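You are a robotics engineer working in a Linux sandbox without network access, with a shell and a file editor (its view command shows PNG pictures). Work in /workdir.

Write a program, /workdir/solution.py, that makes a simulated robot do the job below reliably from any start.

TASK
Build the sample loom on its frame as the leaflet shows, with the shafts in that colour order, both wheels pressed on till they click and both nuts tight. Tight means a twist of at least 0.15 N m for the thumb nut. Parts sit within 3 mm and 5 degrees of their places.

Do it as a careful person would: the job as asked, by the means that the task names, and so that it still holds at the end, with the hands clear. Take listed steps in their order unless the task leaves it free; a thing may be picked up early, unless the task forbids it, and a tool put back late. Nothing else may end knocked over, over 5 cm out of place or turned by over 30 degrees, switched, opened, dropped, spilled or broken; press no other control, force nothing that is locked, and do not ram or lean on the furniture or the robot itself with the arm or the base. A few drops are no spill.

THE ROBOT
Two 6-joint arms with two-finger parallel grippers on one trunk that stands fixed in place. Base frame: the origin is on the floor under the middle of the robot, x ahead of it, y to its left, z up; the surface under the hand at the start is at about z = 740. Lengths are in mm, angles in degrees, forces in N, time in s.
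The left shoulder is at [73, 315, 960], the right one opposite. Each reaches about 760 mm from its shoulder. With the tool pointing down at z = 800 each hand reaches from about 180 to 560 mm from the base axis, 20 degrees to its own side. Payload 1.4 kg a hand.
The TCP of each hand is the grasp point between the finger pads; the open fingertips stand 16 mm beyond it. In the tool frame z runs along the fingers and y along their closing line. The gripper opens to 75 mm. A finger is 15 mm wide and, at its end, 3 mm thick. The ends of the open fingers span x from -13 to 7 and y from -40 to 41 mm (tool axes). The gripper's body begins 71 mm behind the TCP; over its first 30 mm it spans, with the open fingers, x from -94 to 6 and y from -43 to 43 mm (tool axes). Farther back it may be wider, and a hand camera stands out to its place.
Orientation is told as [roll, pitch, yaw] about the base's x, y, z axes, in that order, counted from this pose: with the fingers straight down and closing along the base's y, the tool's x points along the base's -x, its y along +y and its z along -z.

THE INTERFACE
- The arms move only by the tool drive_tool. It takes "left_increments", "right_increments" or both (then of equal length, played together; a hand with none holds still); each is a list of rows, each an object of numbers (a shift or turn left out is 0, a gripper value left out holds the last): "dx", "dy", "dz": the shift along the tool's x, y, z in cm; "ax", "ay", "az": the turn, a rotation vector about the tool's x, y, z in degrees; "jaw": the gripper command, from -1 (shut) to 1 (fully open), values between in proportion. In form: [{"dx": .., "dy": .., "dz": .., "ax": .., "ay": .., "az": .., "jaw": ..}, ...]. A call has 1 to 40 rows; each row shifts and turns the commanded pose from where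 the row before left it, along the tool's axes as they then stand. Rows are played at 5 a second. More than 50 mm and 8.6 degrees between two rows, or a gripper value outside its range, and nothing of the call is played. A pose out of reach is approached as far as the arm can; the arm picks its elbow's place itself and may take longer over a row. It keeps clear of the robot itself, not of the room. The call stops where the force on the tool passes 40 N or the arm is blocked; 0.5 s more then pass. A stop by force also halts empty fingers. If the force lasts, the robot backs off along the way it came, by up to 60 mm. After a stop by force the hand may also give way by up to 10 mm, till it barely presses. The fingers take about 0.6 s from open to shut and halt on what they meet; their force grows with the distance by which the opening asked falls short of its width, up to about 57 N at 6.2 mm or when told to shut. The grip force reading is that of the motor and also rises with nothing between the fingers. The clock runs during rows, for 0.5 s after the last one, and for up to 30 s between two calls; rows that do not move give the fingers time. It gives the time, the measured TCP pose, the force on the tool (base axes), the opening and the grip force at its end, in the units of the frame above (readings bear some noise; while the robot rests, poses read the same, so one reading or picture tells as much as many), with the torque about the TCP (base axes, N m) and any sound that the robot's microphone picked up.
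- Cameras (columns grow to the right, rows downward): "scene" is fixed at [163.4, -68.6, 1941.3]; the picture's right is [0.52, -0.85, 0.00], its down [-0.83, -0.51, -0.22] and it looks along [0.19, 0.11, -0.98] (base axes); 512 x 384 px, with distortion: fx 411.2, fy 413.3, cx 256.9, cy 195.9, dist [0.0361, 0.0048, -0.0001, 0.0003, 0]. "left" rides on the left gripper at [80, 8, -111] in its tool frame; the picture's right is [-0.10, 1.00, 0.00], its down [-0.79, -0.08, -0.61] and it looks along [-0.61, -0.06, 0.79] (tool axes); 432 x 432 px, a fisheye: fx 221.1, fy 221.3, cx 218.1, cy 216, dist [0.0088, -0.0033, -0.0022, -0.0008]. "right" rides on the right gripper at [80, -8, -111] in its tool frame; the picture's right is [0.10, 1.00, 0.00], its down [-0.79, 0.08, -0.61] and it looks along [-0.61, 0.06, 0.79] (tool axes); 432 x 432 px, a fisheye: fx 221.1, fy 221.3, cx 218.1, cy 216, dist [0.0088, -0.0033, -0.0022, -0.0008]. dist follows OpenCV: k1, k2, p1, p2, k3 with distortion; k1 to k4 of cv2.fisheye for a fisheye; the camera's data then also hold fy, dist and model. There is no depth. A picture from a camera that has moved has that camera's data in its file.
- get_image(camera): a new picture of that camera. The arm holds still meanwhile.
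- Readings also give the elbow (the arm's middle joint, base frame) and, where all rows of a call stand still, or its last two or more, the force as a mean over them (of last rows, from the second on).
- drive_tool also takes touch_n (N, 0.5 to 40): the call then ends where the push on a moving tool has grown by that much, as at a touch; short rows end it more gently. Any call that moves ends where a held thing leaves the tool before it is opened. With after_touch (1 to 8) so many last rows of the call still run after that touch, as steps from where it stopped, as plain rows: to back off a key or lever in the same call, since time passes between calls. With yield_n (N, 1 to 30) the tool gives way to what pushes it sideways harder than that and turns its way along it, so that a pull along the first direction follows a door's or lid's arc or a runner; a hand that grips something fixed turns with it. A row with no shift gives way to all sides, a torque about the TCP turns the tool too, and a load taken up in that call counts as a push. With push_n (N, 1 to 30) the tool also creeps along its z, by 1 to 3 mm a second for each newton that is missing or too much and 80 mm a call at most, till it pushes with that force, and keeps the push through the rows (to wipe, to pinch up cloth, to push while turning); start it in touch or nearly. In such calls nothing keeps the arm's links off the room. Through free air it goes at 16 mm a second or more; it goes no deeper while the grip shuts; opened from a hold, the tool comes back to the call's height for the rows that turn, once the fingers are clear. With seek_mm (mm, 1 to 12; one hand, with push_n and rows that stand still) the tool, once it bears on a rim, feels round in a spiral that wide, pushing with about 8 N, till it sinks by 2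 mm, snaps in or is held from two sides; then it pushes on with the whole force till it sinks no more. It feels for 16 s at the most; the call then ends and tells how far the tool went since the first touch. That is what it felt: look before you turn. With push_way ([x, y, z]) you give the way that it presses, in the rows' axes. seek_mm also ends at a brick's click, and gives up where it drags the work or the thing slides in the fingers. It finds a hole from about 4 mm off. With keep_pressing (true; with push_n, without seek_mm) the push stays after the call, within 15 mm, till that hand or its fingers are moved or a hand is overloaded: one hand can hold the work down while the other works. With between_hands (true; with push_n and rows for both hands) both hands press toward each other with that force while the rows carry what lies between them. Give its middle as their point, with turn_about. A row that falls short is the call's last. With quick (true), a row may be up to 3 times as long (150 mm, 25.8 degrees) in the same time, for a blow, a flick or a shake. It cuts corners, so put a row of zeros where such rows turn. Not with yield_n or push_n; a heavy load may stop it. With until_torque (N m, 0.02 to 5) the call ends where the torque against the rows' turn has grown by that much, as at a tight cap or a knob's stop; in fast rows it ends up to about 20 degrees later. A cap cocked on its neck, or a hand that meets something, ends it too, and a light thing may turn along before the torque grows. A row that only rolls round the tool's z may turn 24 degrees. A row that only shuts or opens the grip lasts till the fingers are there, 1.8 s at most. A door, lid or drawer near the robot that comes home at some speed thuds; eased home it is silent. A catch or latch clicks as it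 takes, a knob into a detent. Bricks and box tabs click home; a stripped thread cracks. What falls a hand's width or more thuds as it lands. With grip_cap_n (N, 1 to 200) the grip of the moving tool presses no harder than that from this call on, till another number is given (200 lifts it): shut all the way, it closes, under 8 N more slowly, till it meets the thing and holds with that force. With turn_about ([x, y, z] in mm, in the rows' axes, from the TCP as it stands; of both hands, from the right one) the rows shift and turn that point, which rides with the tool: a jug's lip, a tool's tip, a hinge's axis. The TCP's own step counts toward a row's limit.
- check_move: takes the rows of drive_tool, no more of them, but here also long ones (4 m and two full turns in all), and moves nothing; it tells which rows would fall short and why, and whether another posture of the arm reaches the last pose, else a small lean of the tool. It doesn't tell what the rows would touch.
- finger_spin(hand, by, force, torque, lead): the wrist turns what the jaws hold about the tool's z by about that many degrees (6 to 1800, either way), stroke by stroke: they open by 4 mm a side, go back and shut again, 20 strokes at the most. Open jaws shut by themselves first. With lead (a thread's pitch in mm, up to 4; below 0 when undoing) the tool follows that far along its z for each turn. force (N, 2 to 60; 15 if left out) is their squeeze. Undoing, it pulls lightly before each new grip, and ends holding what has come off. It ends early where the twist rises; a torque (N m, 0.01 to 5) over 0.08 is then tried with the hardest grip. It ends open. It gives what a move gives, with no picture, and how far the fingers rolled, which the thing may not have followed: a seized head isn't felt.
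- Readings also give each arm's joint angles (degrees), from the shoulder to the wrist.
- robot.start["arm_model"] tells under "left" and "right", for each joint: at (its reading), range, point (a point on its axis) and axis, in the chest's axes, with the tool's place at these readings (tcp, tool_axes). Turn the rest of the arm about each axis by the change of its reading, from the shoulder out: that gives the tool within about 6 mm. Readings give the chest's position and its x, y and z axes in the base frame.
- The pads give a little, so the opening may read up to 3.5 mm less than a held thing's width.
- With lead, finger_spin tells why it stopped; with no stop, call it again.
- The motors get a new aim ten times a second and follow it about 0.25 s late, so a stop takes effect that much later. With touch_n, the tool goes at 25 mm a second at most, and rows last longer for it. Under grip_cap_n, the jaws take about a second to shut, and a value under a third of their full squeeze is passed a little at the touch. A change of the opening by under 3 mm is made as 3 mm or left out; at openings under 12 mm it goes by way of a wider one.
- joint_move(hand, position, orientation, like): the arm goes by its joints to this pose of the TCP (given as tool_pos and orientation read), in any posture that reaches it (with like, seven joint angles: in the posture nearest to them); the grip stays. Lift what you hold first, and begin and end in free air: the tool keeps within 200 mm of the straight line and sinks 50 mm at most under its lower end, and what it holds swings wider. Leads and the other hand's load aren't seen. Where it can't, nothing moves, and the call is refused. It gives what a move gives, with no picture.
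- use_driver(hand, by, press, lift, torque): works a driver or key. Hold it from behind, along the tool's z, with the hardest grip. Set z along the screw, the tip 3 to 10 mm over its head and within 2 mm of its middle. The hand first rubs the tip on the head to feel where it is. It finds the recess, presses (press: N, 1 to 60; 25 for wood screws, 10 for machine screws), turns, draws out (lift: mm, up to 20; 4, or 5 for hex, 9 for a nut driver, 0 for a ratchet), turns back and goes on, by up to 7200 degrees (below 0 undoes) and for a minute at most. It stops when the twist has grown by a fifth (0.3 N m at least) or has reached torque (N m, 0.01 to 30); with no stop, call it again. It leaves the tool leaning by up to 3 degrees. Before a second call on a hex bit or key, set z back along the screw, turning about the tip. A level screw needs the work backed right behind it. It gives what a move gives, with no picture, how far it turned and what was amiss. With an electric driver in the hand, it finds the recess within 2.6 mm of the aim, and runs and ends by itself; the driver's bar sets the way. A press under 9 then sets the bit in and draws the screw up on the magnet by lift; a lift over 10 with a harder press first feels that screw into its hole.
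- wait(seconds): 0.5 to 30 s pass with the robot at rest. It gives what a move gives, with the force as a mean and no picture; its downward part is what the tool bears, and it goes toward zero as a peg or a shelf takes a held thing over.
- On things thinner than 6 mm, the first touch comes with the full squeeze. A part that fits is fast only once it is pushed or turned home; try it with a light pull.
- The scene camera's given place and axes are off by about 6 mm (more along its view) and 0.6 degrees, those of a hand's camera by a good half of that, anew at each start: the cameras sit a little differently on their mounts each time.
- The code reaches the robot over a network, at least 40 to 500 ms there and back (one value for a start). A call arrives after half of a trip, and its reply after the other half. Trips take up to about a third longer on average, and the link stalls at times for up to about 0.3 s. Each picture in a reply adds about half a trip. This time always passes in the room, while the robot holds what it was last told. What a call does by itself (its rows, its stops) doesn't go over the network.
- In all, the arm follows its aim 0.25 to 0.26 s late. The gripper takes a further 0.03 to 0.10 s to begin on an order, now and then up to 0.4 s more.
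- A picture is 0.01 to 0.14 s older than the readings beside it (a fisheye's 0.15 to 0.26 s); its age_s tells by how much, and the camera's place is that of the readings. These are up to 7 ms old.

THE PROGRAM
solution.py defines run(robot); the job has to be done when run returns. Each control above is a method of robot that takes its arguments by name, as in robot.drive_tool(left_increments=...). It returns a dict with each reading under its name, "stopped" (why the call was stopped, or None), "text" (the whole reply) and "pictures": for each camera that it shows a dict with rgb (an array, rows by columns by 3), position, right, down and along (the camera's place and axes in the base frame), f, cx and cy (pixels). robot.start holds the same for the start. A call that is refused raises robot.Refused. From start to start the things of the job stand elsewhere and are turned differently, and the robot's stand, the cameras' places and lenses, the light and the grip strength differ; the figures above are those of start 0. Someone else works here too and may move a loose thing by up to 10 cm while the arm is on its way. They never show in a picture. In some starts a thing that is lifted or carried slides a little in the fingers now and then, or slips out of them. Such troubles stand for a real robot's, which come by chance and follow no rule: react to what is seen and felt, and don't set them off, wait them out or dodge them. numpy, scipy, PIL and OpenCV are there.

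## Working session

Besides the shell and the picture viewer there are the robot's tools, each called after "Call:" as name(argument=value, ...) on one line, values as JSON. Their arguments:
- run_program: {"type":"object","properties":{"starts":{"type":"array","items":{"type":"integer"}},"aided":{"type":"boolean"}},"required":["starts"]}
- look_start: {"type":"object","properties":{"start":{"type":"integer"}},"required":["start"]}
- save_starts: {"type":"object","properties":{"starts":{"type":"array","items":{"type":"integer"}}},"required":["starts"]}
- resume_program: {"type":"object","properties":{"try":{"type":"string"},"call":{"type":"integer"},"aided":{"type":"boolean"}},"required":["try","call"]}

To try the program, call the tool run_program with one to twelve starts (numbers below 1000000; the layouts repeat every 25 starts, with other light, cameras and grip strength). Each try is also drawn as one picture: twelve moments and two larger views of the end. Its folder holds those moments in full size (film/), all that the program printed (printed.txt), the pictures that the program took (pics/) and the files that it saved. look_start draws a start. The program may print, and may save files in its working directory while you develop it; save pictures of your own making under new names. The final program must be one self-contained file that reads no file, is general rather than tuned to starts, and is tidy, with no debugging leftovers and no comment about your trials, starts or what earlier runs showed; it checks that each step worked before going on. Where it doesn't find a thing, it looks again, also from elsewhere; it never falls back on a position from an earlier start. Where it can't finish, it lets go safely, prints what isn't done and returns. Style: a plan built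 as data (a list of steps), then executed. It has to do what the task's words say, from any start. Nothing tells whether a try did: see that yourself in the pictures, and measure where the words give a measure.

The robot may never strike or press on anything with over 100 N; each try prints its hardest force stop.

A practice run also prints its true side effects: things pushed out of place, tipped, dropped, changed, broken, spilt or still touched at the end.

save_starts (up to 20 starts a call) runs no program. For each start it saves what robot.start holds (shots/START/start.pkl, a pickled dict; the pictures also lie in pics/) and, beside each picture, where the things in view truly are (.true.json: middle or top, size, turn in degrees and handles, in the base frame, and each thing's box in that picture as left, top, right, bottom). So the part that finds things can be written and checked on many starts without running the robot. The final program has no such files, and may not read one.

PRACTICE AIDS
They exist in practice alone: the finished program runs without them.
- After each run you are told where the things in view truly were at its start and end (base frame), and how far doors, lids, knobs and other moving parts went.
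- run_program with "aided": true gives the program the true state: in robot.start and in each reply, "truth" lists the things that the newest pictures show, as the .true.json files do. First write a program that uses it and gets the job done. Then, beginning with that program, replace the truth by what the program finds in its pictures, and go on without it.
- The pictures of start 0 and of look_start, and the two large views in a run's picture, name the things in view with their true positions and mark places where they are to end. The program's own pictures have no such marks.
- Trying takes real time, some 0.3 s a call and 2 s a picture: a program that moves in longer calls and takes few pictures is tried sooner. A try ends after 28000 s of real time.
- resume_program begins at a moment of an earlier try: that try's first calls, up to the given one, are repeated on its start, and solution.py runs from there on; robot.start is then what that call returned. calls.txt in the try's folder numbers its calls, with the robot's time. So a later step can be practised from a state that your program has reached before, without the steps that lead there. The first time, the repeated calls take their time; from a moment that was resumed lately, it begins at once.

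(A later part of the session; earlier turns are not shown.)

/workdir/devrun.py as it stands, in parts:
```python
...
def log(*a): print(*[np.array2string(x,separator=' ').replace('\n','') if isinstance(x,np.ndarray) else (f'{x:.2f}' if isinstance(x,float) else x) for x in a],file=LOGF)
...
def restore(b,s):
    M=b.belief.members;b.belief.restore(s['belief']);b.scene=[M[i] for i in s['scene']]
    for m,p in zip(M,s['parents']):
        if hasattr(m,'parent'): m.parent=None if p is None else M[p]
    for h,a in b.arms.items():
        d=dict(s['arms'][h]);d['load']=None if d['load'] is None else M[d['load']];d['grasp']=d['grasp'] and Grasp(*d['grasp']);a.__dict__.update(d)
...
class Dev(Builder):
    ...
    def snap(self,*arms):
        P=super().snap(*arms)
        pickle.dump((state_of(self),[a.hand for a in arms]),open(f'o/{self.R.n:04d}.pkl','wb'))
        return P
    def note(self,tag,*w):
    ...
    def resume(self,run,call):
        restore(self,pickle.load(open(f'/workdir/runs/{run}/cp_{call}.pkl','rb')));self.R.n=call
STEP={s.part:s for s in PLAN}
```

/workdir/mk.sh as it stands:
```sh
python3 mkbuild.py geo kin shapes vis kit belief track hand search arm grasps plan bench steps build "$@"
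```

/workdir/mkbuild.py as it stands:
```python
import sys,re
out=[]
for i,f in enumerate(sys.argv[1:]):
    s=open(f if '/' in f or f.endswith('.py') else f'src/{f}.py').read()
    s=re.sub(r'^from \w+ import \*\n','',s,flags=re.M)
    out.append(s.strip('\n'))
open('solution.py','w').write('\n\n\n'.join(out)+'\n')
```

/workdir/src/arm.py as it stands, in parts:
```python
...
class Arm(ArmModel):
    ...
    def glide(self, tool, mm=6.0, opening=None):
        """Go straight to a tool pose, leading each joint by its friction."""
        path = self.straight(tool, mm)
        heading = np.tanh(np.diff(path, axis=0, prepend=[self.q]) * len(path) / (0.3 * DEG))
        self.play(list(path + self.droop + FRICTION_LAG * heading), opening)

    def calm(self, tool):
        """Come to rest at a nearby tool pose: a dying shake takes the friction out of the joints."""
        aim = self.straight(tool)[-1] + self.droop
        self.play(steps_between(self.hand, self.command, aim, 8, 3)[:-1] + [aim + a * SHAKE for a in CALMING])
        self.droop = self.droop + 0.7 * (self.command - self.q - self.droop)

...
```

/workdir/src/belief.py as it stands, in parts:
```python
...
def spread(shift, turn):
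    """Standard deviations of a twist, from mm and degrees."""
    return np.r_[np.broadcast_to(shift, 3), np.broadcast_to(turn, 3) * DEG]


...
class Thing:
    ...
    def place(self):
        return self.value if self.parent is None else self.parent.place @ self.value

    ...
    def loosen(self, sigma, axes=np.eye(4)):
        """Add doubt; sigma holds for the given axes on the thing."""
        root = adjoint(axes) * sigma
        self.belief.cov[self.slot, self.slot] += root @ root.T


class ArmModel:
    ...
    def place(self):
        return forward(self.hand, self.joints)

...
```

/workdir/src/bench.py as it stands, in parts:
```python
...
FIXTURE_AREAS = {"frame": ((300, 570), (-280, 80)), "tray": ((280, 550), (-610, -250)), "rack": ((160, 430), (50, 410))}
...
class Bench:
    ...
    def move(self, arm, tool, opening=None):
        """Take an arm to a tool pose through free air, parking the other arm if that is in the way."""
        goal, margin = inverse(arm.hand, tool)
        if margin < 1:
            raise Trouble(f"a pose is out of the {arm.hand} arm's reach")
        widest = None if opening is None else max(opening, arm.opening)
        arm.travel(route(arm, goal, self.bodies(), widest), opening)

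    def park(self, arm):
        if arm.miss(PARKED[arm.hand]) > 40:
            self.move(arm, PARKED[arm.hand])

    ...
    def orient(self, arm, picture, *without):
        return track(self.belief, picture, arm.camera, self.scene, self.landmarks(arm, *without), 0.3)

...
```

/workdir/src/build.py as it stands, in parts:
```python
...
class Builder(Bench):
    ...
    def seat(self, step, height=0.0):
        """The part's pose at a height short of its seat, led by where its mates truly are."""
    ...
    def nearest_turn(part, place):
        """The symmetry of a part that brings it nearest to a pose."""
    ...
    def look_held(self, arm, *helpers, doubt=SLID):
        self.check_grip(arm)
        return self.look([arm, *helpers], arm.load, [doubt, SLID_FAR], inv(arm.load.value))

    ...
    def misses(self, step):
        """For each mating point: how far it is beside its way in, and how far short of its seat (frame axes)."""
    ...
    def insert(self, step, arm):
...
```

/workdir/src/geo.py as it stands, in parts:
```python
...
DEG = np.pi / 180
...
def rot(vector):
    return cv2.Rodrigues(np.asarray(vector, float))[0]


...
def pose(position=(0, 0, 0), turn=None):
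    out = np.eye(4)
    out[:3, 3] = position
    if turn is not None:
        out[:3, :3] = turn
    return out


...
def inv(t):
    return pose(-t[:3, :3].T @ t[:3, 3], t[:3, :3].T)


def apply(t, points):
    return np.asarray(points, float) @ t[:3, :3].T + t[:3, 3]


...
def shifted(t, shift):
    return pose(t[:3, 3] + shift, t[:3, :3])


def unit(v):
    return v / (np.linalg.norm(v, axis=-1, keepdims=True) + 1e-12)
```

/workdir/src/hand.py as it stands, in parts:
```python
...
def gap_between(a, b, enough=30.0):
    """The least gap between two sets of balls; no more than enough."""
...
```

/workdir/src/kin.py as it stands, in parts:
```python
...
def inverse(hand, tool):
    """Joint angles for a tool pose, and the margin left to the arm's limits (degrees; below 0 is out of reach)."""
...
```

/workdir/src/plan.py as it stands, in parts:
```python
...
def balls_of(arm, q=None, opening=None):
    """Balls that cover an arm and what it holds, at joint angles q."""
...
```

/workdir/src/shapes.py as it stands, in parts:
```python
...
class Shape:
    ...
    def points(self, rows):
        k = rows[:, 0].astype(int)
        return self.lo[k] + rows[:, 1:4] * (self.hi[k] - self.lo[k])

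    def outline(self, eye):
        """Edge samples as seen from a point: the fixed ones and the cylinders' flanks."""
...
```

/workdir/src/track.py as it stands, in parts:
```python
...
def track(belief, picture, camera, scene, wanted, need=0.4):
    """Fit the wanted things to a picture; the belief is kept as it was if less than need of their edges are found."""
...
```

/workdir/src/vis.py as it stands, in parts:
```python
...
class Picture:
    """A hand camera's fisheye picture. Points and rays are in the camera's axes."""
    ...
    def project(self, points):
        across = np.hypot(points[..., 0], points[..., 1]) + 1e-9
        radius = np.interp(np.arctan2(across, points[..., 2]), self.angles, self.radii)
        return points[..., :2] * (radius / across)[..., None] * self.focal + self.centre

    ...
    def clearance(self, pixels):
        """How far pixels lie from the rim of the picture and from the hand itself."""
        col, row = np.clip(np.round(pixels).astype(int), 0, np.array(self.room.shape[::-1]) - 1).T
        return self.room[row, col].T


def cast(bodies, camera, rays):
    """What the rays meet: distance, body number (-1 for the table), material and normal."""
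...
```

```bash
cd /workdir && cat runs/013_start0/log.txt
```

```text
   6     7s found frame 0.69 [446.1  -1.3 740. ] [-0.   0.  -2.6]
   9    16s found tray 0.69 [ 410.8 -326.1  740. ] [-0.  -0.  -2.1]
  12    27s survey 843 0.67
  15    32s survey 627 0.52
  18    38s survey 562 0.60
  21    43s survey 533 0.54
  25    50s found rack 0.79 [303.7 329.3 740. ] [ 0.   0.  -0.7]
  28    67s survey 892 0.72
  31    72s survey 450 0.83
  34    77s survey 727 0.70
  37    82s survey 435 0.68
  40    86s survey 589 0.63
=== survey call 40 t 86 real 103
left [ 0.1  0.1 -0.6 -1.8  0.5 -0.3] [ 0.   0.3  0.4  2.   1.7 -0. ]
right [-0.3  0.  -0.4 -2.3 -1.2 -1.7] [0.  0.4 0.4 1.8 2.4 0. ]
  40    86s chain right c=2.6 p=[-0. -3.  5.] z=[ 0.  0. -1.] y=[-1.  0. -0.] |
  44   100s look roller 1 share 0.73 seen 65 
  47   103s look roller 1 share 0.61 seen 43 
  48   105s closing [-0.4 -0.2  1.5  0.1 -0.2  0.2]
  52   109s look roller 1 share 0.76 seen 36 
  52   109s chain right c=0.0 p=[ 0. -3.  3.] z=[ 0. -0. -1.] y=[-1. -0. -0.] |
  56   115s look roller 1 share 0.86 seen 38 
  61   122s look roller 2 share 0.75 seen 66 
  65   126s look roller 2 share 0.74 seen 67 
  65   126s aligned [[-4.3  0.9  0. ] [-3.   0.9  0. ]] [26.5 25.7]
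  69   131s look roller 2 share 0.74 seen 62 
  69   131s aligned [[-1.2 -0.3  0. ] [-0.5 -0.3  0. ]] [27.3 26.7]
  73   136s look roller 2 share 0.76 seen 67 
  73   136s aligned [[-0.9 -0.5  0. ] [-0.3 -0.5  0. ]] [30.1 30.7]
  77   140s look roller 2 share 0.76 seen 72 
  77   140s aligned [[-0.1 -0.3  0. ] [-0.2 -0.3  0. ]] [31.8 32.5]
  81   147s look roller 2 share 0.78 seen 66 
  81   147s tried [[-0.2 -0.5  0. ] [-0.3 -0.5  0. ]] [24.7 22.5]
  86   153s look roller 2 share 0.76 seen 69 
  86   153s aligned [[-0.4 -0.3  0. ] [-0.4 -0.3  0. ]] [31.  30.4]
  90   160s look roller 2 share 0.79 seen 65 
  90   160s tried [[1.  1.8 0. ] [1.1 1.8 0. ]] [26.4 23.8]
  95   166s look roller 2 share 0.75 seen 68 
  95   166s aligned [[-0.5 -0.2  0. ] [-0.8 -0.2  0. ]] [28.9 29.7]
  99   170s look roller 2 share 0.75 seen 67 
  99   170s aligned [[ 1.2 -0.   0. ] [ 0.6 -0.   0. ]] [29.9 30.4]
 103   175s look roller 2 share 0.76 seen 70 
 103   175s aligned [[ 1.3 -0.2  0. ] [ 0.4 -0.2  0. ]] [31.4 30.8]
 107   180s look roller 2 share 0.76 seen 69 
 107   180s aligned [[-1.7 -1.8  0. ] [-1.7 -1.8  0. ]] [31.8 33.9]
 111   187s look roller 2 share 0.77 seen 68 
 111   187s tried [[0.8 1.3 0. ] [1.1 1.3 0. ]] [26.6 24.6]
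 116   192s look roller 2 share 0.75 seen 68 
 116   192s aligned [[1.2 0.6 0. ] [1.2 0.6 0. ]] [31.7 31.2]
 120   197s look roller 2 share 0.78 seen 70 
 120   197s aligned [[-0.3 -0.2  0. ] [-0.6 -0.2  0. ]] [31.2 30.6]
 124   204s look roller 2 share 0.77 seen 66 
 124   204s tried [[0.5 1.8 0. ] [1.4 1.8 0. ]] [26.3 24.9]
 129   210s look roller 2 share 0.75 seen 71 
 129   210s aligned [[ 0.6 -0.2  0. ] [ 0.5 -0.2  0. ]] [32.  31.8]
 133   217s look roller 2 share 0.80 seen 71 
 133   217s tried [[2.8 2.1 0. ] [1.2 2.2 0. ]] [27.8 24.7]
 138   223s look roller 2 share 0.74 seen 67 
 138   223s aligned [[ 1.  -0.2  0. ] [ 1.1 -0.2  0. ]] [29.6 30. ]
 142   227s look roller 2 share 0.78 seen 71 
 142   227s aligned [[ 0.4 -0.1  0. ] [-0.2 -0.1  0. ]] [33.3 32.1]
 146   235s look roller 2 share 0.74 seen 65 
 146   235s tried [[0.6 1.3 0. ] [0.2 1.3 0. ]] [26.  24.5]
 151   240s look roller 2 share 0.75 seen 67 
 151   240s aligned [[-0.7 -0.1  0. ] [-1.  -0.1  0. ]] [30.2 30.9]
 155   245s look roller 2 share 0.78 seen 67 
 155   245s aligned [[-1.4  0.   0. ] [-0.5  0.   0. ]] [30.2 31.2]
 159   250s look roller 2 share 0.71 seen 69 
 159   250s aligned [[ 0.9 -0.2  0. ] [ 0.9 -0.2  0. ]] [30.5 30.2]
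 163   254s look roller 2 share 0.75 seen 69 
 163   254s aligned [[ 0.1  0.9  0. ] [-0.1  0.9  0. ]] [32.7 32.4]
 167   261s look roller 2 share 0.77 seen 65 
 167   261s tried [[0.7 2.2 0. ] [0.8 2.2 0. ]] [26.9 24.2]
 172   267s look roller 2 share 0.75 seen 69 
 172   267s aligned [[-0.4 -0.1  0. ] [-1.1 -0.1  0. ]] [32.5 31.8]
 176   272s look roller 2 share 0.77 seen 66 
 176   272s aligned [[-1.8 -0.2  0. ] [-1.  -0.2  0. ]] [31.7 32.2]
 180   276s look roller 2 share 0.77 seen 69 
 180   276s aligned [[1.1 0.8 0. ] [0.1 0.8 0. ]] [33.  32.4]
 184   281s look roller 2 share 0.73 seen 69 
 184   281s aligned [[0.2 0.2 0. ] [0.5 0.2 0. ]] [30.1 29.9]
 188   288s look roller 2 share 0.78 seen 68 
 188   288s tried [[1.3 1.6 0. ] [1.8 1.6 0. ]] [27.2 25. ]
Traceback (most recent call last):
  File "solution.py", line 1603, in run
    b.fit(STEP[n]);b.checkpoint(n)
    ~~~~~^^^^^^^^^
  File "solution.py", line 1537, in fit
    self.insert(step, arm)
    ~~~~~~~~~~~^^^^^^^^^^^
  File "solution.py", line 1517, in insert
    raise Trouble("it would not go in")
<run_path>.Trouble: it would not go in
```

View /workdir/runs/013_start0/o/0081.jpg

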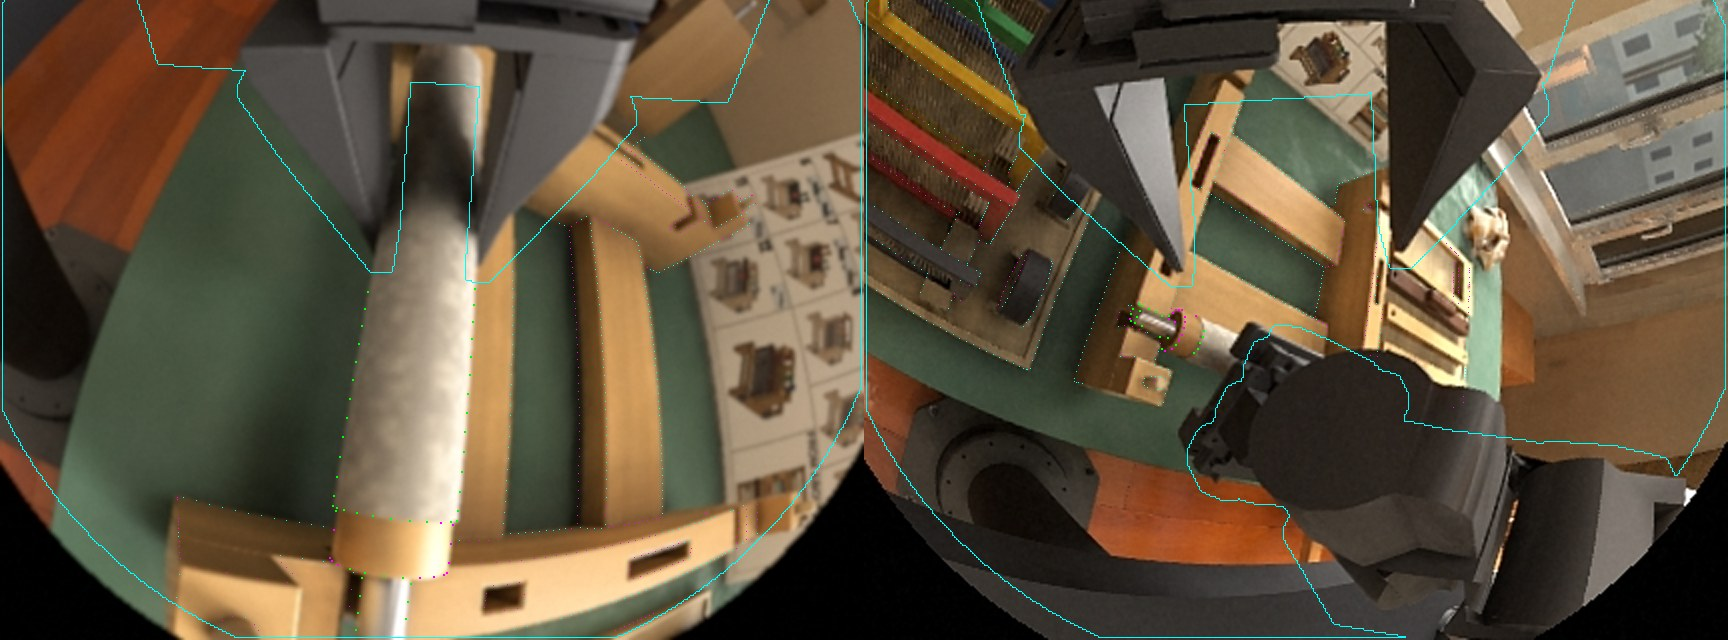

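```bash
cd /workdir && ls runs/013_start0/pics | tail -5; cat > zoom.py <<'E'
# usage: zoom.py run call [point in frame axes] ; zoomed crops round points, with model outlines
import sys; sys.path.insert(0,'src')
from build import *
exec(open('devrun.py').read())
import glob
def load(run,call):
    class R: start=pickle.load(open('shots/3/start.pkl','rb'))
    b=Builder(R);s,hands=pickle.load(open(f'{glob.glob(f"runs/{run}*")[0]}/o/{call:04d}.pkl','rb'));restore(b,s)
    return b,[b.arms[h] for h in hands]
def crop(b,arm,point,mm=30,size=420,draw=True,things=None):
    p=Picture(arm.lens);cam=arm.camera.place
    c=apply(inv(cam),point);d=np.linalg.norm(c);z=c/d
    up=cam[:3,:3].T@Z
    if abs(up@z)>0.93: up=cam[:3,:3].T@X
    x=unit(np.cross(z,up));y=np.cross(z,x)
    g=(np.arange(size)-size/2+0.5)/(size/2)*mm/d
    rays=z+g[None,:,None]*x+g[:,None,None]*y
    px=p.project(rays).astype(np.float32)
    im=cv2.remap(np.ascontiguousarray(p.rgb[:,:,::-1]),px[...,0],px[...,1],cv2.INTER_CUBIC)
    if draw:
        bodies=[(t.shape,t.place) for t in b.scene]
        for k,t in enumerate(b.scene):
            if np.linalg.norm(t.place[:3,3]-point)>330: continue
            rows=t.shape.outline(apply(inv(t.place),cam[:3,3]));P=t.shape.points(rows)
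            P=np.vstack([P+s*rows[:,4:7] for s in (-0.8,0,0.8)])
            P=apply(inv(cam)@t.place,P);P=P[(P@z>20)]
            uv=np.c_[P@x,P@y]/(P@z)[:,None]*d/mm*size/2+size/2-0.5
            ok=((uv>0)&(uv<size-1)).all(1);P=P[ok];uv=uv[ok]
            if not len(P): continue
            dist=cast(bodies,cam,unit(P))[0]
            for u,v in np.round(uv[dist>np.linalg.norm(P,axis=1)-1.5]).astype(int): im[v:v+2,u:u+2]=(0,255,0) if isinstance(t.parent,Arm) else (255,255,0) if t.kind in FIXTURE_AREAS else (255,0,255)
    return im
if __name__=='__main__':
    ims=[]
    for call in eval(sys.argv[2]):
        b,arms=load(sys.argv[1],call)
        for a in arms:
            pic=Picture(a.lens,functools.partial(hands_mask,arm=a));b.orient(a,pic)
        for a in arms:
            for o in b.arms.values():
                if o.load: track(b.belief,Picture(a.lens,functools.partial(hands_mask,arm=a)),a.camera,b.scene,[o.load],0.3)
        for k,pt in eval(sys.argv[3]):
            ims.append(crop(b,arms[k],apply(b.frame.place,pt),*(eval(sys.argv[4]) if len(sys.argv)>4 else ())))
    n=4 if len(ims)>6 or len(ims)==4 else 3
    while len(ims)%n and len(ims)>n: ims.append(ims[0]*0)
    cv2.imwrite('v/a.png',np.vstack([np.hstack(ims[i:i+n]) for i in range(0,len(ims),n)]))
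E
python3 zoom.py 013 "[77,81,188]" "[(0,(-111,-108,76)),(1,(-111,108,76))]" "(30,450)"
```

```text
212_left.png
216_right.json
216_right.png
217_left.json
217_left.png
```

View /workdir/v/a.png

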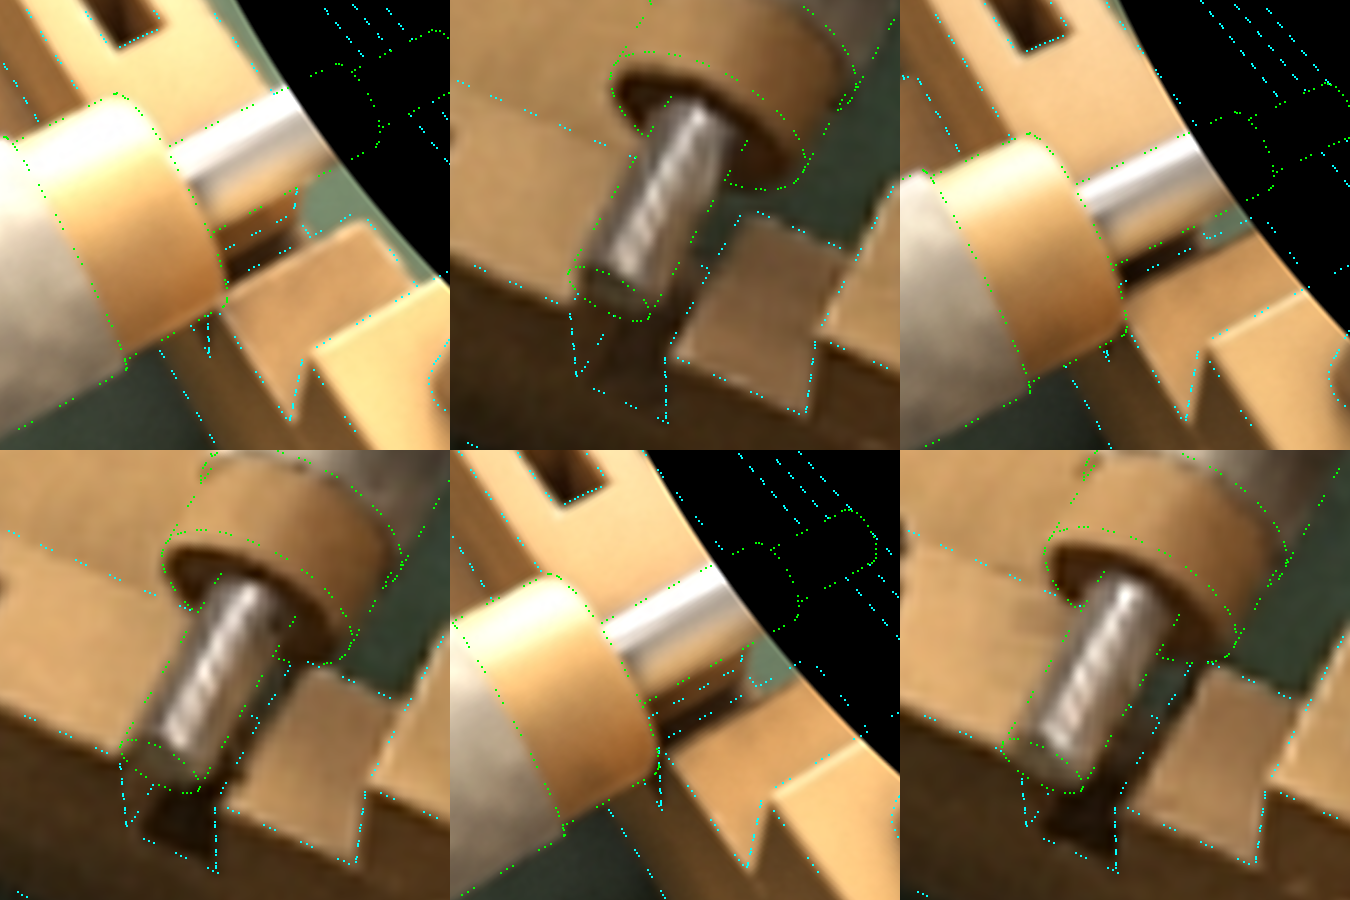

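```bash
cd /workdir && sed -n '38,42p;74,82p' runs/013_start0/calls.txt | cut -c1-150; cat > d2.py <<'E'
def run(robot):
    b=Dev(robot)
    restore(b,pickle.load(open('/workdir/runs/013_start0/o/0077.pkl','rb'))[0]);b.R.n=77
    arm=b.arms['right'];step=STEP['front roller'];part=arm.load
    def st(tag):
        b.look_held(arm,arm.other);log(tag,*b.misses(step),'F',np.array(arm.reply['right_wrist_force']),'cmd-q',(arm.command-arm.q-arm.droop)/DEG)
    try:
        st('start')
        turn=inv(b.seat(step))@part.place@b.nearest_turn(part,b.seat(step));turn=inv(b.nearest_turn(part,b.seat(step)))
        tool_at=lambda h:b.seat(step,h)@turn@inv(part.value)
        for h in (24,16,8,0,-6):
            arm.glide(tool_at(h),2.0);st(f'glide {h}')
        arm.glide(tool_at(32),4);arm.calm(shifted(tool_at(31),X*3));st('up')
        way=arm.place[:3,:3].T@-Z
        r=arm.call('drive_tool',right_increments=[{}]*3,push_n=6,seek_mm=5,push_way=way.tolist());log(r['text'])
        st('seek')
        r=arm.call('drive_tool',right_increments=[{}]*10,push_n=6,push_way=way.tolist());log(r['text'][:300])
        st('push')
    except Exception:
        log(traceback.format_exc())
E
sh mk.sh devrun.py d2.py
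```

```text
38 84.5 s drive_tool
39 85.6 s wait
40 85.7 s get_image
41 94.7 s drive_tool
42 99.0 s drive_tool
74 139.0 s drive_tool
75 140.1 s wait
76 140.2 s get_image
77 140.4 s get_image
78 146.3 s drive_tool
79 147.4 s wait
80 147.7 s get_image
81 147.8 s get_image
82 149.1 s drive_tool
```

Call:
resume_program(try="013_start0", call=77)

```text
start 0: the program ran to its end; ended at 193 s after 36 calls; force stops 0; side effects: sl roller is still touched; picture: runs/014_start0/film.png
truly, at the start (base frame, mm): heddle shaft middle [336.0, 327.0, 846.0], turned -90.0 degrees; heddle shaft middle [378.0, 327.0, 846.0], turned -90.0 degrees; heddle shaft middle [420.0, 327.0, 846.0], turned -90.0 degrees; heddle shaft middle [462.0, 327.0, 846.0], turned -90.0 degrees; reed middle [294.0, 327.0, 798.0], turned -90.0 degrees; castle post middle [540.0, 415.0, 848.0], turned -90.0 degrees; beater arm middle [540.0, 360.0, 818.0], turned -90.0 degrees; castle post middle [540.0, 250.0, 848.0], turned 90.0 degrees; beater arm middle [540.0, 305.0, 818.0], turned 90.0 degrees; apron roller middle [291.0, -337.0, 767.0], turned 180.0 degrees; cross beam middle [406.0, -330.0, 757.0], turned -90.0 degrees; apron roller middle [351.0, -337.0, 767.0], turned 180.0 degrees; cross beam middle [458.0, -330.0, 757.0], turned -90.0 degrees; beater cap middle [511.0, -330.0, 765.0], turned -90.0 degrees; castle top middle [584.0, -330.0, 764.0], turned -90.0 degrees; ratchet wheel middle [315.0, 187.0, 772.0], turned 0.0 degrees
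truly, at the end (base frame, mm): heddle shaft middle [336.0, 327.0, 846.0], turned -90.0 degrees; heddle shaft middle [378.0, 327.0, 846.0], turned -90.0 degrees; heddle shaft middle [420.0, 327.0, 846.0], turned -90.0 degrees; heddle shaft middle [462.0, 327.0, 846.0], turned -90.0 degrees; reed middle [294.0, 327.0, 798.0], turned -90.0 degrees; castle post middle [540.0, 415.0, 848.0], turned -90.0 degrees; beater arm middle [540.0, 360.0, 818.0], turned -90.0 degrees; castle post middle [540.0, 250.0, 848.0], turned 90.0 degrees; beater arm middle [540.0, 305.0, 818.0], turned 90.0 degrees; apron roller middle [324.0, -9.0, 815.0], turned 5.0 degrees; cross beam middle [406.0, -330.0, 757.0], turned -90.0 degrees; apron roller middle [351.0, -336.0, 767.0], turned 180.0 degrees; cross beam middle [458.0, -330.0, 757.0], turned -90.0 degrees; beater cap middle [511.0, -330.0, 765.0], turned -90.0 degrees; castle top middle [584.0, -330.0, 764.0], turned -90.0 degrees; ratchet wheel middle [315.0, 187.0, 772.0], turned 0.0 degrees
```

```bash
cd /workdir && cat runs/014*/log.txt
```

```text
  80   142s look roller 2 share 0.73 seen 72 
start [[-0.1 -0.2  0. ] [-0.2 -0.2  0. ]] [32.  32.2] F [-0.1 -0.1 -2.7] cmd-q [-0.  -0.   0.1 -0.2 -0.  -0.1]
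  84   145s look roller 2 share 0.77 seen 66 
glide 24 [[0.3 0.5 0. ] [0.3 0.5 0. ]] [27.5 25.1] F [ 0.8  0.5 -1.1] cmd-q [ 0.   1.2 -0.2 -0.  -0.1 -0.1]
  88   149s look roller 2 share 0.77 seen 68 
glide 16 [[0.5 0.5 0. ] [0.3 0.5 0. ]] [24.9 22.9] F [-1.9 -1.7  3.1] cmd-q [ 0.   1.8 -0.1 -1.1 -0.1 -0.1]
  92   153s look roller 2 share 0.79 seen 63 
glide 8 [[0.2 0.5 0. ] [0.4 0.5 0. ]] [24.5 22.7] F [-3.6 -0.2  4.7] cmd-q [-0.3  2.5  0.7 -2.5 -0.9 -0.3]
  96   158s look roller 2 share 0.73 seen 52 
glide 0 [[-1.7  0.6  0. ] [-2.   0.6  0. ]] [5.5 5.8] F [-2.9 -0.1  1.5] cmd-q [-0.6  1.2  0.3 -1.6 -0.8 -0.4]
 100   161s look roller 2 share 0.72 seen 52 
glide -6 [[-1.8  0.8  0. ] [-2.1  0.8  0. ]] [4.9 3.1] F [-3.7  0.4  4. ] cmd-q [-0.7  1.9  0.5 -2.1 -0.9 -1. ]
 105   168s look roller 2 share 0.77 seen 68 
up [[ 4.8 -0.4  0. ] [ 3.8 -0.4  0. ]] [32.3 30.4] F [ 1.4  0.2 -2.6] cmd-q [-0.   0.1 -0.1  0.1 -0.  -0.1]
time_s: 187.1
left_tool_pos: [333.1, 146.1, 972.6]
left_orientation: [-45.1, 18.7, 7.5]
left_wrist_force: [-0.2, 0.9, -0.5]
left_mean force: [-0.2, 0.06, 0.16]
left_torque: [0.03, 0.03, 0.02]
left_gripper_width: 75.0
left_gripper_force: 0.0
left_joint angles: [4.5, 18.2, 0.0, 101.1, 66.9, 42.3, 17.2]
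left_elbow: [162.0, 292.2, 1210.9]
right_tool_pos: [326.2, -8.0, 824.1]
right_orientation: [-33.4, 1.4, 84.4]
right_wrist_force: [-1.2, 2.9, 5.5]
right_mean force: [-1.26, -0.25, 4.76]
right_torque: [-0.07, 0.0, 0.24]
right_gripper_width: 29.1
right_gripper_force: 56.7
right_joint angles: [62.7, 34.3, 0.0, 104.3, 29.0, 121.3, -25.6]
right_elbow: [137.0, -150.0, 1178.1]
right joints allow a turn about the tool's z of: [150.0, -90.0]
the right tool went since the first touch: [-3.9, -0.1, -5.3]
chest position: [-0.2, 0.1, 960.1]
chest axes: [[1.0, 0.0, 0.0001], [0.0, 1.0, 0.0], [-0.0001, 0.0, 1.0]]
 109   188s look roller 2 share 0.79 seen 64 
seek [[ 5.9  0.2  0. ] [-2.1  0.7  0. ]] [27.4 16.4] F [-0.3  1.4  5.2] cmd-q [-1.  -0.5 -2.9  4.9 -2.8 -3.7]
time_s: 191.4
left_tool_pos: [333.0, 146.0, 972.6]
left_orientation: [-45.1, 18.7, 7.5]
left_wrist_force: [-1.2, -0.4, 0.3]
left_mean force: [-0.21, 0.18, -0.03]
left_torque: [0.02, 0.01, 0.01]
left_gripper_width: 75.0
left_gripper_force: 0.0
left_joint angles: [4.6, 18.2, 0.0, 101.1, 66.9, 42.3, 17
 113   192s look roller 2 share 0.81 seen 62 
push [[ 5.6  0.2  0. ] [-1.9  0.7  0. ]] [27.6 15.3] F [-0.1  1.3  4.4] cmd-q [-1.  -0.5 -3.   5.1 -2.9 -3.8]
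```

```bash
cd /workdir && python3 zoom.py 014 "[92,100,105]" "[(0,(-111,-100,70)),(1,(-111,112,68))]" "(26,450)"
```

```text
(no output)
```

View /workdir/v/a.png

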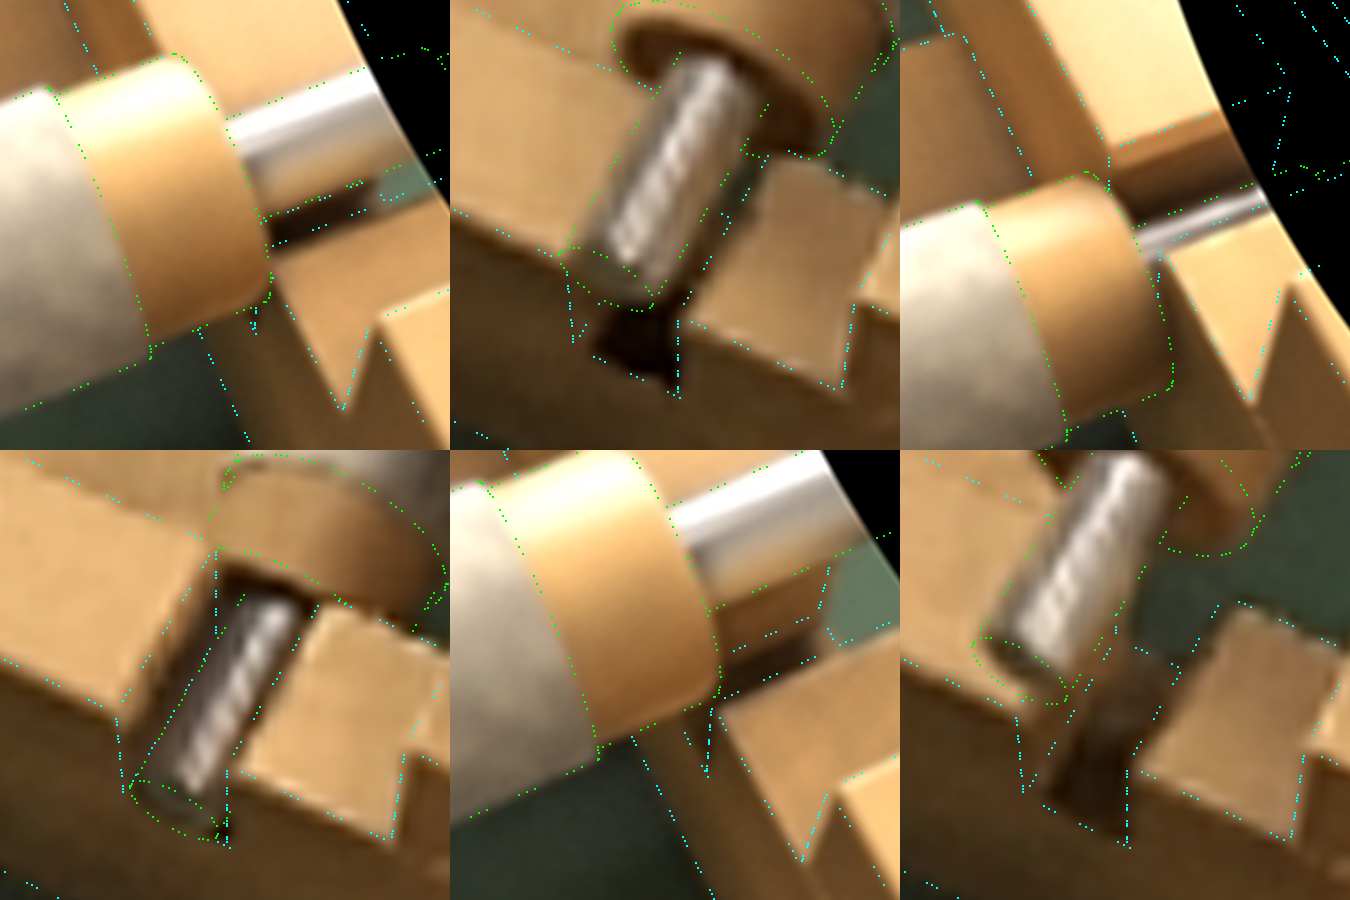

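```bash
cd /workdir && cat >> devrun.py <<'E'
def closeups(b,arm,point,toward,n,spreadv=0.6,near=45,seed=0,roomy=14):
    """camera poses close to a point"""
    rng=np.random.default_rng(seed);bodies=b.bodies();other=balls_of(arm.other);found=[]
    for _ in range(9000):
        t=unit(np.array(toward)+spreadv*rng.normal(size=3));sight=rot(X*rng.uniform(15,42)*DEG)@rot(Y*rng.uniform(-25,25)*DEG)@Z
        turn=Rotation.align_vectors([t,rng.normal(size=3)],[sight,X],[1e6,1])[0].as_matrix();d=rng.uniform(near,near+90)
        tool=pose(point-t*d,turn)@inv(arm.camera.value);q,m=inverse(arm.hand,tool)
        if m>5:
            B=balls_of(arm,q)
            if clearance(B,bodies)>roomy and gap_between(B,other)>25:
                dist=cast([(x.shape,x.place) for x in b.scene if x.parent is not arm],pose(point-t*d),t[None])[0][0]
                if dist>d-16: found.append((d,t,tool))
        if len(found)>150: break
    out=[]
    while found and len(out)<n:
        k=min(range(len(found)),key=lambda i:found[i][0]+(40*np.arccos(min(1,found[i][1]@unit(np.array(toward)))) if not out else 120*max(0,0.9-min(np.linalg.norm(found[i][1]-o[1]) for o in out))))
        out.append(found.pop(k))
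    return out
def inspect(b,hand,name,point,toward,n,**k):
    arm=b.arms[hand]
    for d,t,tool in closeups(b,arm,point,toward,n,**k):
        try: b.move(arm,tool)
        except Trouble as e: log(e);continue
        arm.calm(tool);p,=b.snap(arm);f=b.orient(arm,p);b.note('survey',f,[p]);log('   ',name,float(d),t)
E
cat > d3.py <<'E'
def run(robot):
    b=Dev(robot);b.resume('013_start0',40)
    try:
        F=lambda *p:apply(b.frame.place,p);P=lambda n,*p:apply(b.parts[n].place,p)
        inspect(b,'left','slot FL',F(-112,113,74),(0,-1,-0.6),3)
        inspect(b,'left','arm mortise L',F(-70,113,76),(0,0,-1),3)
        inspect(b,'left','post mortise L',F(18,113,76),(0,0,-1),3)
        inspect(b,'left','peg FL',F(-149,113,108),(1,0,-0.3),2)
        inspect(b,'left','post top',P('right post',0,0,150),(0,1,-0.8),3)
        inspect(b,'left','post grooves',P('right post',0,-8,145),(0,-0.3,-1),2)
        inspect(b,'left','arm top',P('right beater arm',0,0,100),(0,0,-1),2)
        inspect(b,'left','wheel',P('front wheel',0,-9,0),(0,1,-0.5),3)
        inspect(b,'left','nut',P('left nut',0,0,10),(0,0.3,-1),2)
        b.park(b.arms['left'])
        inspect(b,'right','slot BR',F(112,-113,74),(0,1,-0.8),2)
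        inspect(b,'right','stub',P('front roller',0,-130,0),(1,0,-0.8),3)
        inspect(b,'right','beam hole',P('front beam',0,113,18),(0,0,-1),2)
        inspect(b,'right','cap hole',P('beater cap',0,117,18),(0,0,-1),2)
        inspect(b,'right','top hole',P('castle top',0,113,12),(0,0,-1),2)
    except Exception:
        log(traceback.format_exc())
E
sh mk.sh devrun.py d3.py
```

```text
(no output)
```

Call:
resume_program(try="013_start0", call=40)

```text
start 0: the program ran to its end; ended at 420 s after 157 calls; force stops 0; side effects: none; picture: runs/015_start0/film.png
truly, at the start (base frame, mm): heddle shaft middle [336.0, 327.0, 846.0], turned -90.0 degrees; heddle shaft middle [378.0, 327.0, 846.0], turned -90.0 degrees; heddle shaft middle [420.0, 327.0, 846.0], turned -90.0 degrees; heddle shaft middle [462.0, 327.0, 846.0], turned -90.0 degrees; reed middle [294.0, 327.0, 798.0], turned -90.0 degrees; castle post middle [540.0, 415.0, 848.0], turned -90.0 degrees; beater arm middle [540.0, 360.0, 818.0], turned -90.0 degrees; castle post middle [540.0, 250.0, 848.0], turned 90.0 degrees; beater arm middle [540.0, 305.0, 818.0], turned 90.0 degrees; apron roller middle [291.0, -337.0, 767.0], turned 180.0 degrees; cross beam middle [406.0, -330.0, 757.0], turned -90.0 degrees; apron roller middle [351.0, -337.0, 767.0], turned 180.0 degrees; cross beam middle [458.0, -330.0, 757.0], turned -90.0 degrees; beater cap middle [511.0, -330.0, 765.0], turned -90.0 degrees; castle top middle [584.0, -330.0, 764.0], turned -90.0 degrees; ratchet wheel middle [315.0, 187.0, 772.0], turned 0.0 degrees
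truly, at the end (base frame, mm): heddle shaft middle [336.0, 327.0, 846.0], turned -90.0 degrees; heddle shaft middle [378.0, 327.0, 846.0], turned -90.0 degrees; heddle shaft middle [420.0, 327.0, 846.0], turned -90.0 degrees; heddle shaft middle [462.0, 327.0, 846.0], turned -90.0 degrees; reed middle [294.0, 327.0, 798.0], turned -90.0 degrees; castle post middle [540.0, 415.0, 848.0], turned -90.0 degrees; beater arm middle [540.0, 360.0, 818.0], turned -90.0 degrees; castle post middle [540.0, 250.0, 848.0], turned 90.0 degrees; beater arm middle [540.0, 305.0, 818.0], turned 90.0 degrees; apron roller middle [291.0, -337.0, 767.0], turned 180.0 degrees; cross beam middle [406.0, -330.0, 757.0], turned -90.0 degrees; apron roller middle [351.0, -337.0, 767.0], turned 180.0 degrees; cross beam middle [458.0, -330.0, 757.0], turned -90.0 degrees; beater cap middle [511.0, -330.0, 765.0], turned -90.0 degrees; castle top middle [584.0, -330.0, 764.0], turned -90.0 degrees; ratchet wheel middle [315.0, 187.0, 772.0], turned 0.0 degrees
```

```bash
cd /workdir && cat runs/015*/log.txt | paste - - | cut -c1-120
```

```text
  44    97s survey 158 0.45	    slot FL 54.32 [-0.1 -0.9 -0.3]
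  49   105s survey 152 0.28	    slot FL 61.33 [-0.3 -0.2 -0.9]
  54   113s survey 230 0.64	    slot FL 85.72 [ 0.7 -0.7 -0.2]
  59   125s survey 306 0.43	    arm mortise L 54.37 [-0.  -0.6 -0.8]
  64   134s survey 639 0.75	    arm mortise L 75.50 [ 0.5  0.7 -0.5]
  69   142s survey 578 0.65	    arm mortise L 79.50 [ 0.5 -0.2 -0.8]
  74   153s survey 388 0.59	    post mortise L 54.37 [-0.  -0.6 -0.8]
  79   163s survey 446 0.45	    post mortise L 82.08 [ 0.6  0.6 -0.4]
  85   175s survey 190 0.67	    post mortise L 71.84 [-0.2 -1.  -0.1]
  91   187s survey 500 0.63	    peg FL 48.21 [ 1.   0.  -0.2]
  97   197s survey 821 0.73	    peg FL 46.44 [ 0.5  0.7 -0.6]
 103   210s survey 309 0.73	    post top 51.49 [ 0.1  0.8 -0.6]
 108   217s survey 25 0.78	    post top 59.80 [-0.1  1.   0.1]
 113   225s survey 186 0.63	    post top 62.98 [ 0.7  0.3 -0.6]
 119   238s survey 451 0.60	    post grooves 54.34 [ 0.1 -0.5 -0.9]
 125   250s survey 187 0.69	    post grooves 69.19 [ 0.6  0.7 -0.4]
 131   265s survey 219 0.58	    arm top 53.77 [ 0.7 -0.2 -0.7]
 136   274s survey 487 0.69	    arm top 127.04 [ 0.3  0.6 -0.7]
 143   303s survey 287 0.70	    slot BR 51.49 [ 0.1  0.8 -0.6]
 148   311s survey 53 0.42	    slot BR 54.57 [0.  1.  0.1]
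 154   325s survey 198 0.36	    stub 48.78 [ 0.9  0.2 -0.4]
 159   332s survey 252 0.32	    stub 56.68 [ 0.5 -0.5 -0.7]
 164   340s survey 624 0.50	    stub 116.41 [ 0.2  0.6 -0.7]
 169   357s survey 440 0.46	    beam hole 73.16 [ 0.7 -0.1 -0.7]
 175   368s survey 319 0.69	    beam hole 95.61 [-0.1  0.8 -0.6]
 181   385s survey 298 0.38	    cap hole 79.33 [ 0.6 -0.4 -0.7]
 186   394s survey 297 0.49	    cap hole 96.19 [ 0.6  0.6 -0.5]
 191   408s survey 160 0.20	    top hole 74.91 [ 0.7 -0.4 -0.5]
 197   419s survey 314 0.62	    top hole 105.89 [ 0.3  0.8 -0.5]
```

```bash
cd /workdir && cat > zoom2.py <<'E'
from zoom import *
def thing(b,n): return b.fixtures.get(n) or b.parts[n]
def sheet(run,L,size=400,n=4,draw=True,out='v/a.png'):
    ims=[]
    for call,name,pt,mm,*k in L:
        b,arms=load(run,call);a=arms[k[0] if k else 0];t=thing(b,name)
        pic=Picture(a.lens,functools.partial(hands_mask,arm=a))
        if not isinstance(t.parent,Arm): b.orient(a,pic)
        t.loosen(spread(0.7,0.3));track(b.belief,pic,a.camera,b.scene,[t],0.1)
        im=crop(b,a,apply(t.place,pt),mm,size,draw);cv2.putText(im,f'{call} {name}',(4,14),0,0.5,(255,255,255),1);ims.append(im)
    while len(ims)%n and len(ims)>n: ims.append(ims[0]*0)
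    cv2.imwrite(out,np.vstack([np.hstack(ims[i:i+n]) for i in range(0,len(ims),n)]))
if __name__=='__main__': sheet(sys.argv[1],eval(sys.argv[2]),*eval(sys.argv[3]) if len(sys.argv)>3 else ())
E
python3 zoom2.py 015 "[(c,'frame',(-112,119,68),24) for c in (44,49,54)]+[(143,'frame',(112,-119,68),24),(148,'frame',(112,-125,66),22)]+[(c,'frame',(-70,113,75),18) for c in (59,64,69)]+[(c,'frame',(18,113,75),36) for c in (74,79)]+[(c,'frame',(-149,113,106),16) for c in (91,97)]"
```

```text
(no output)
```

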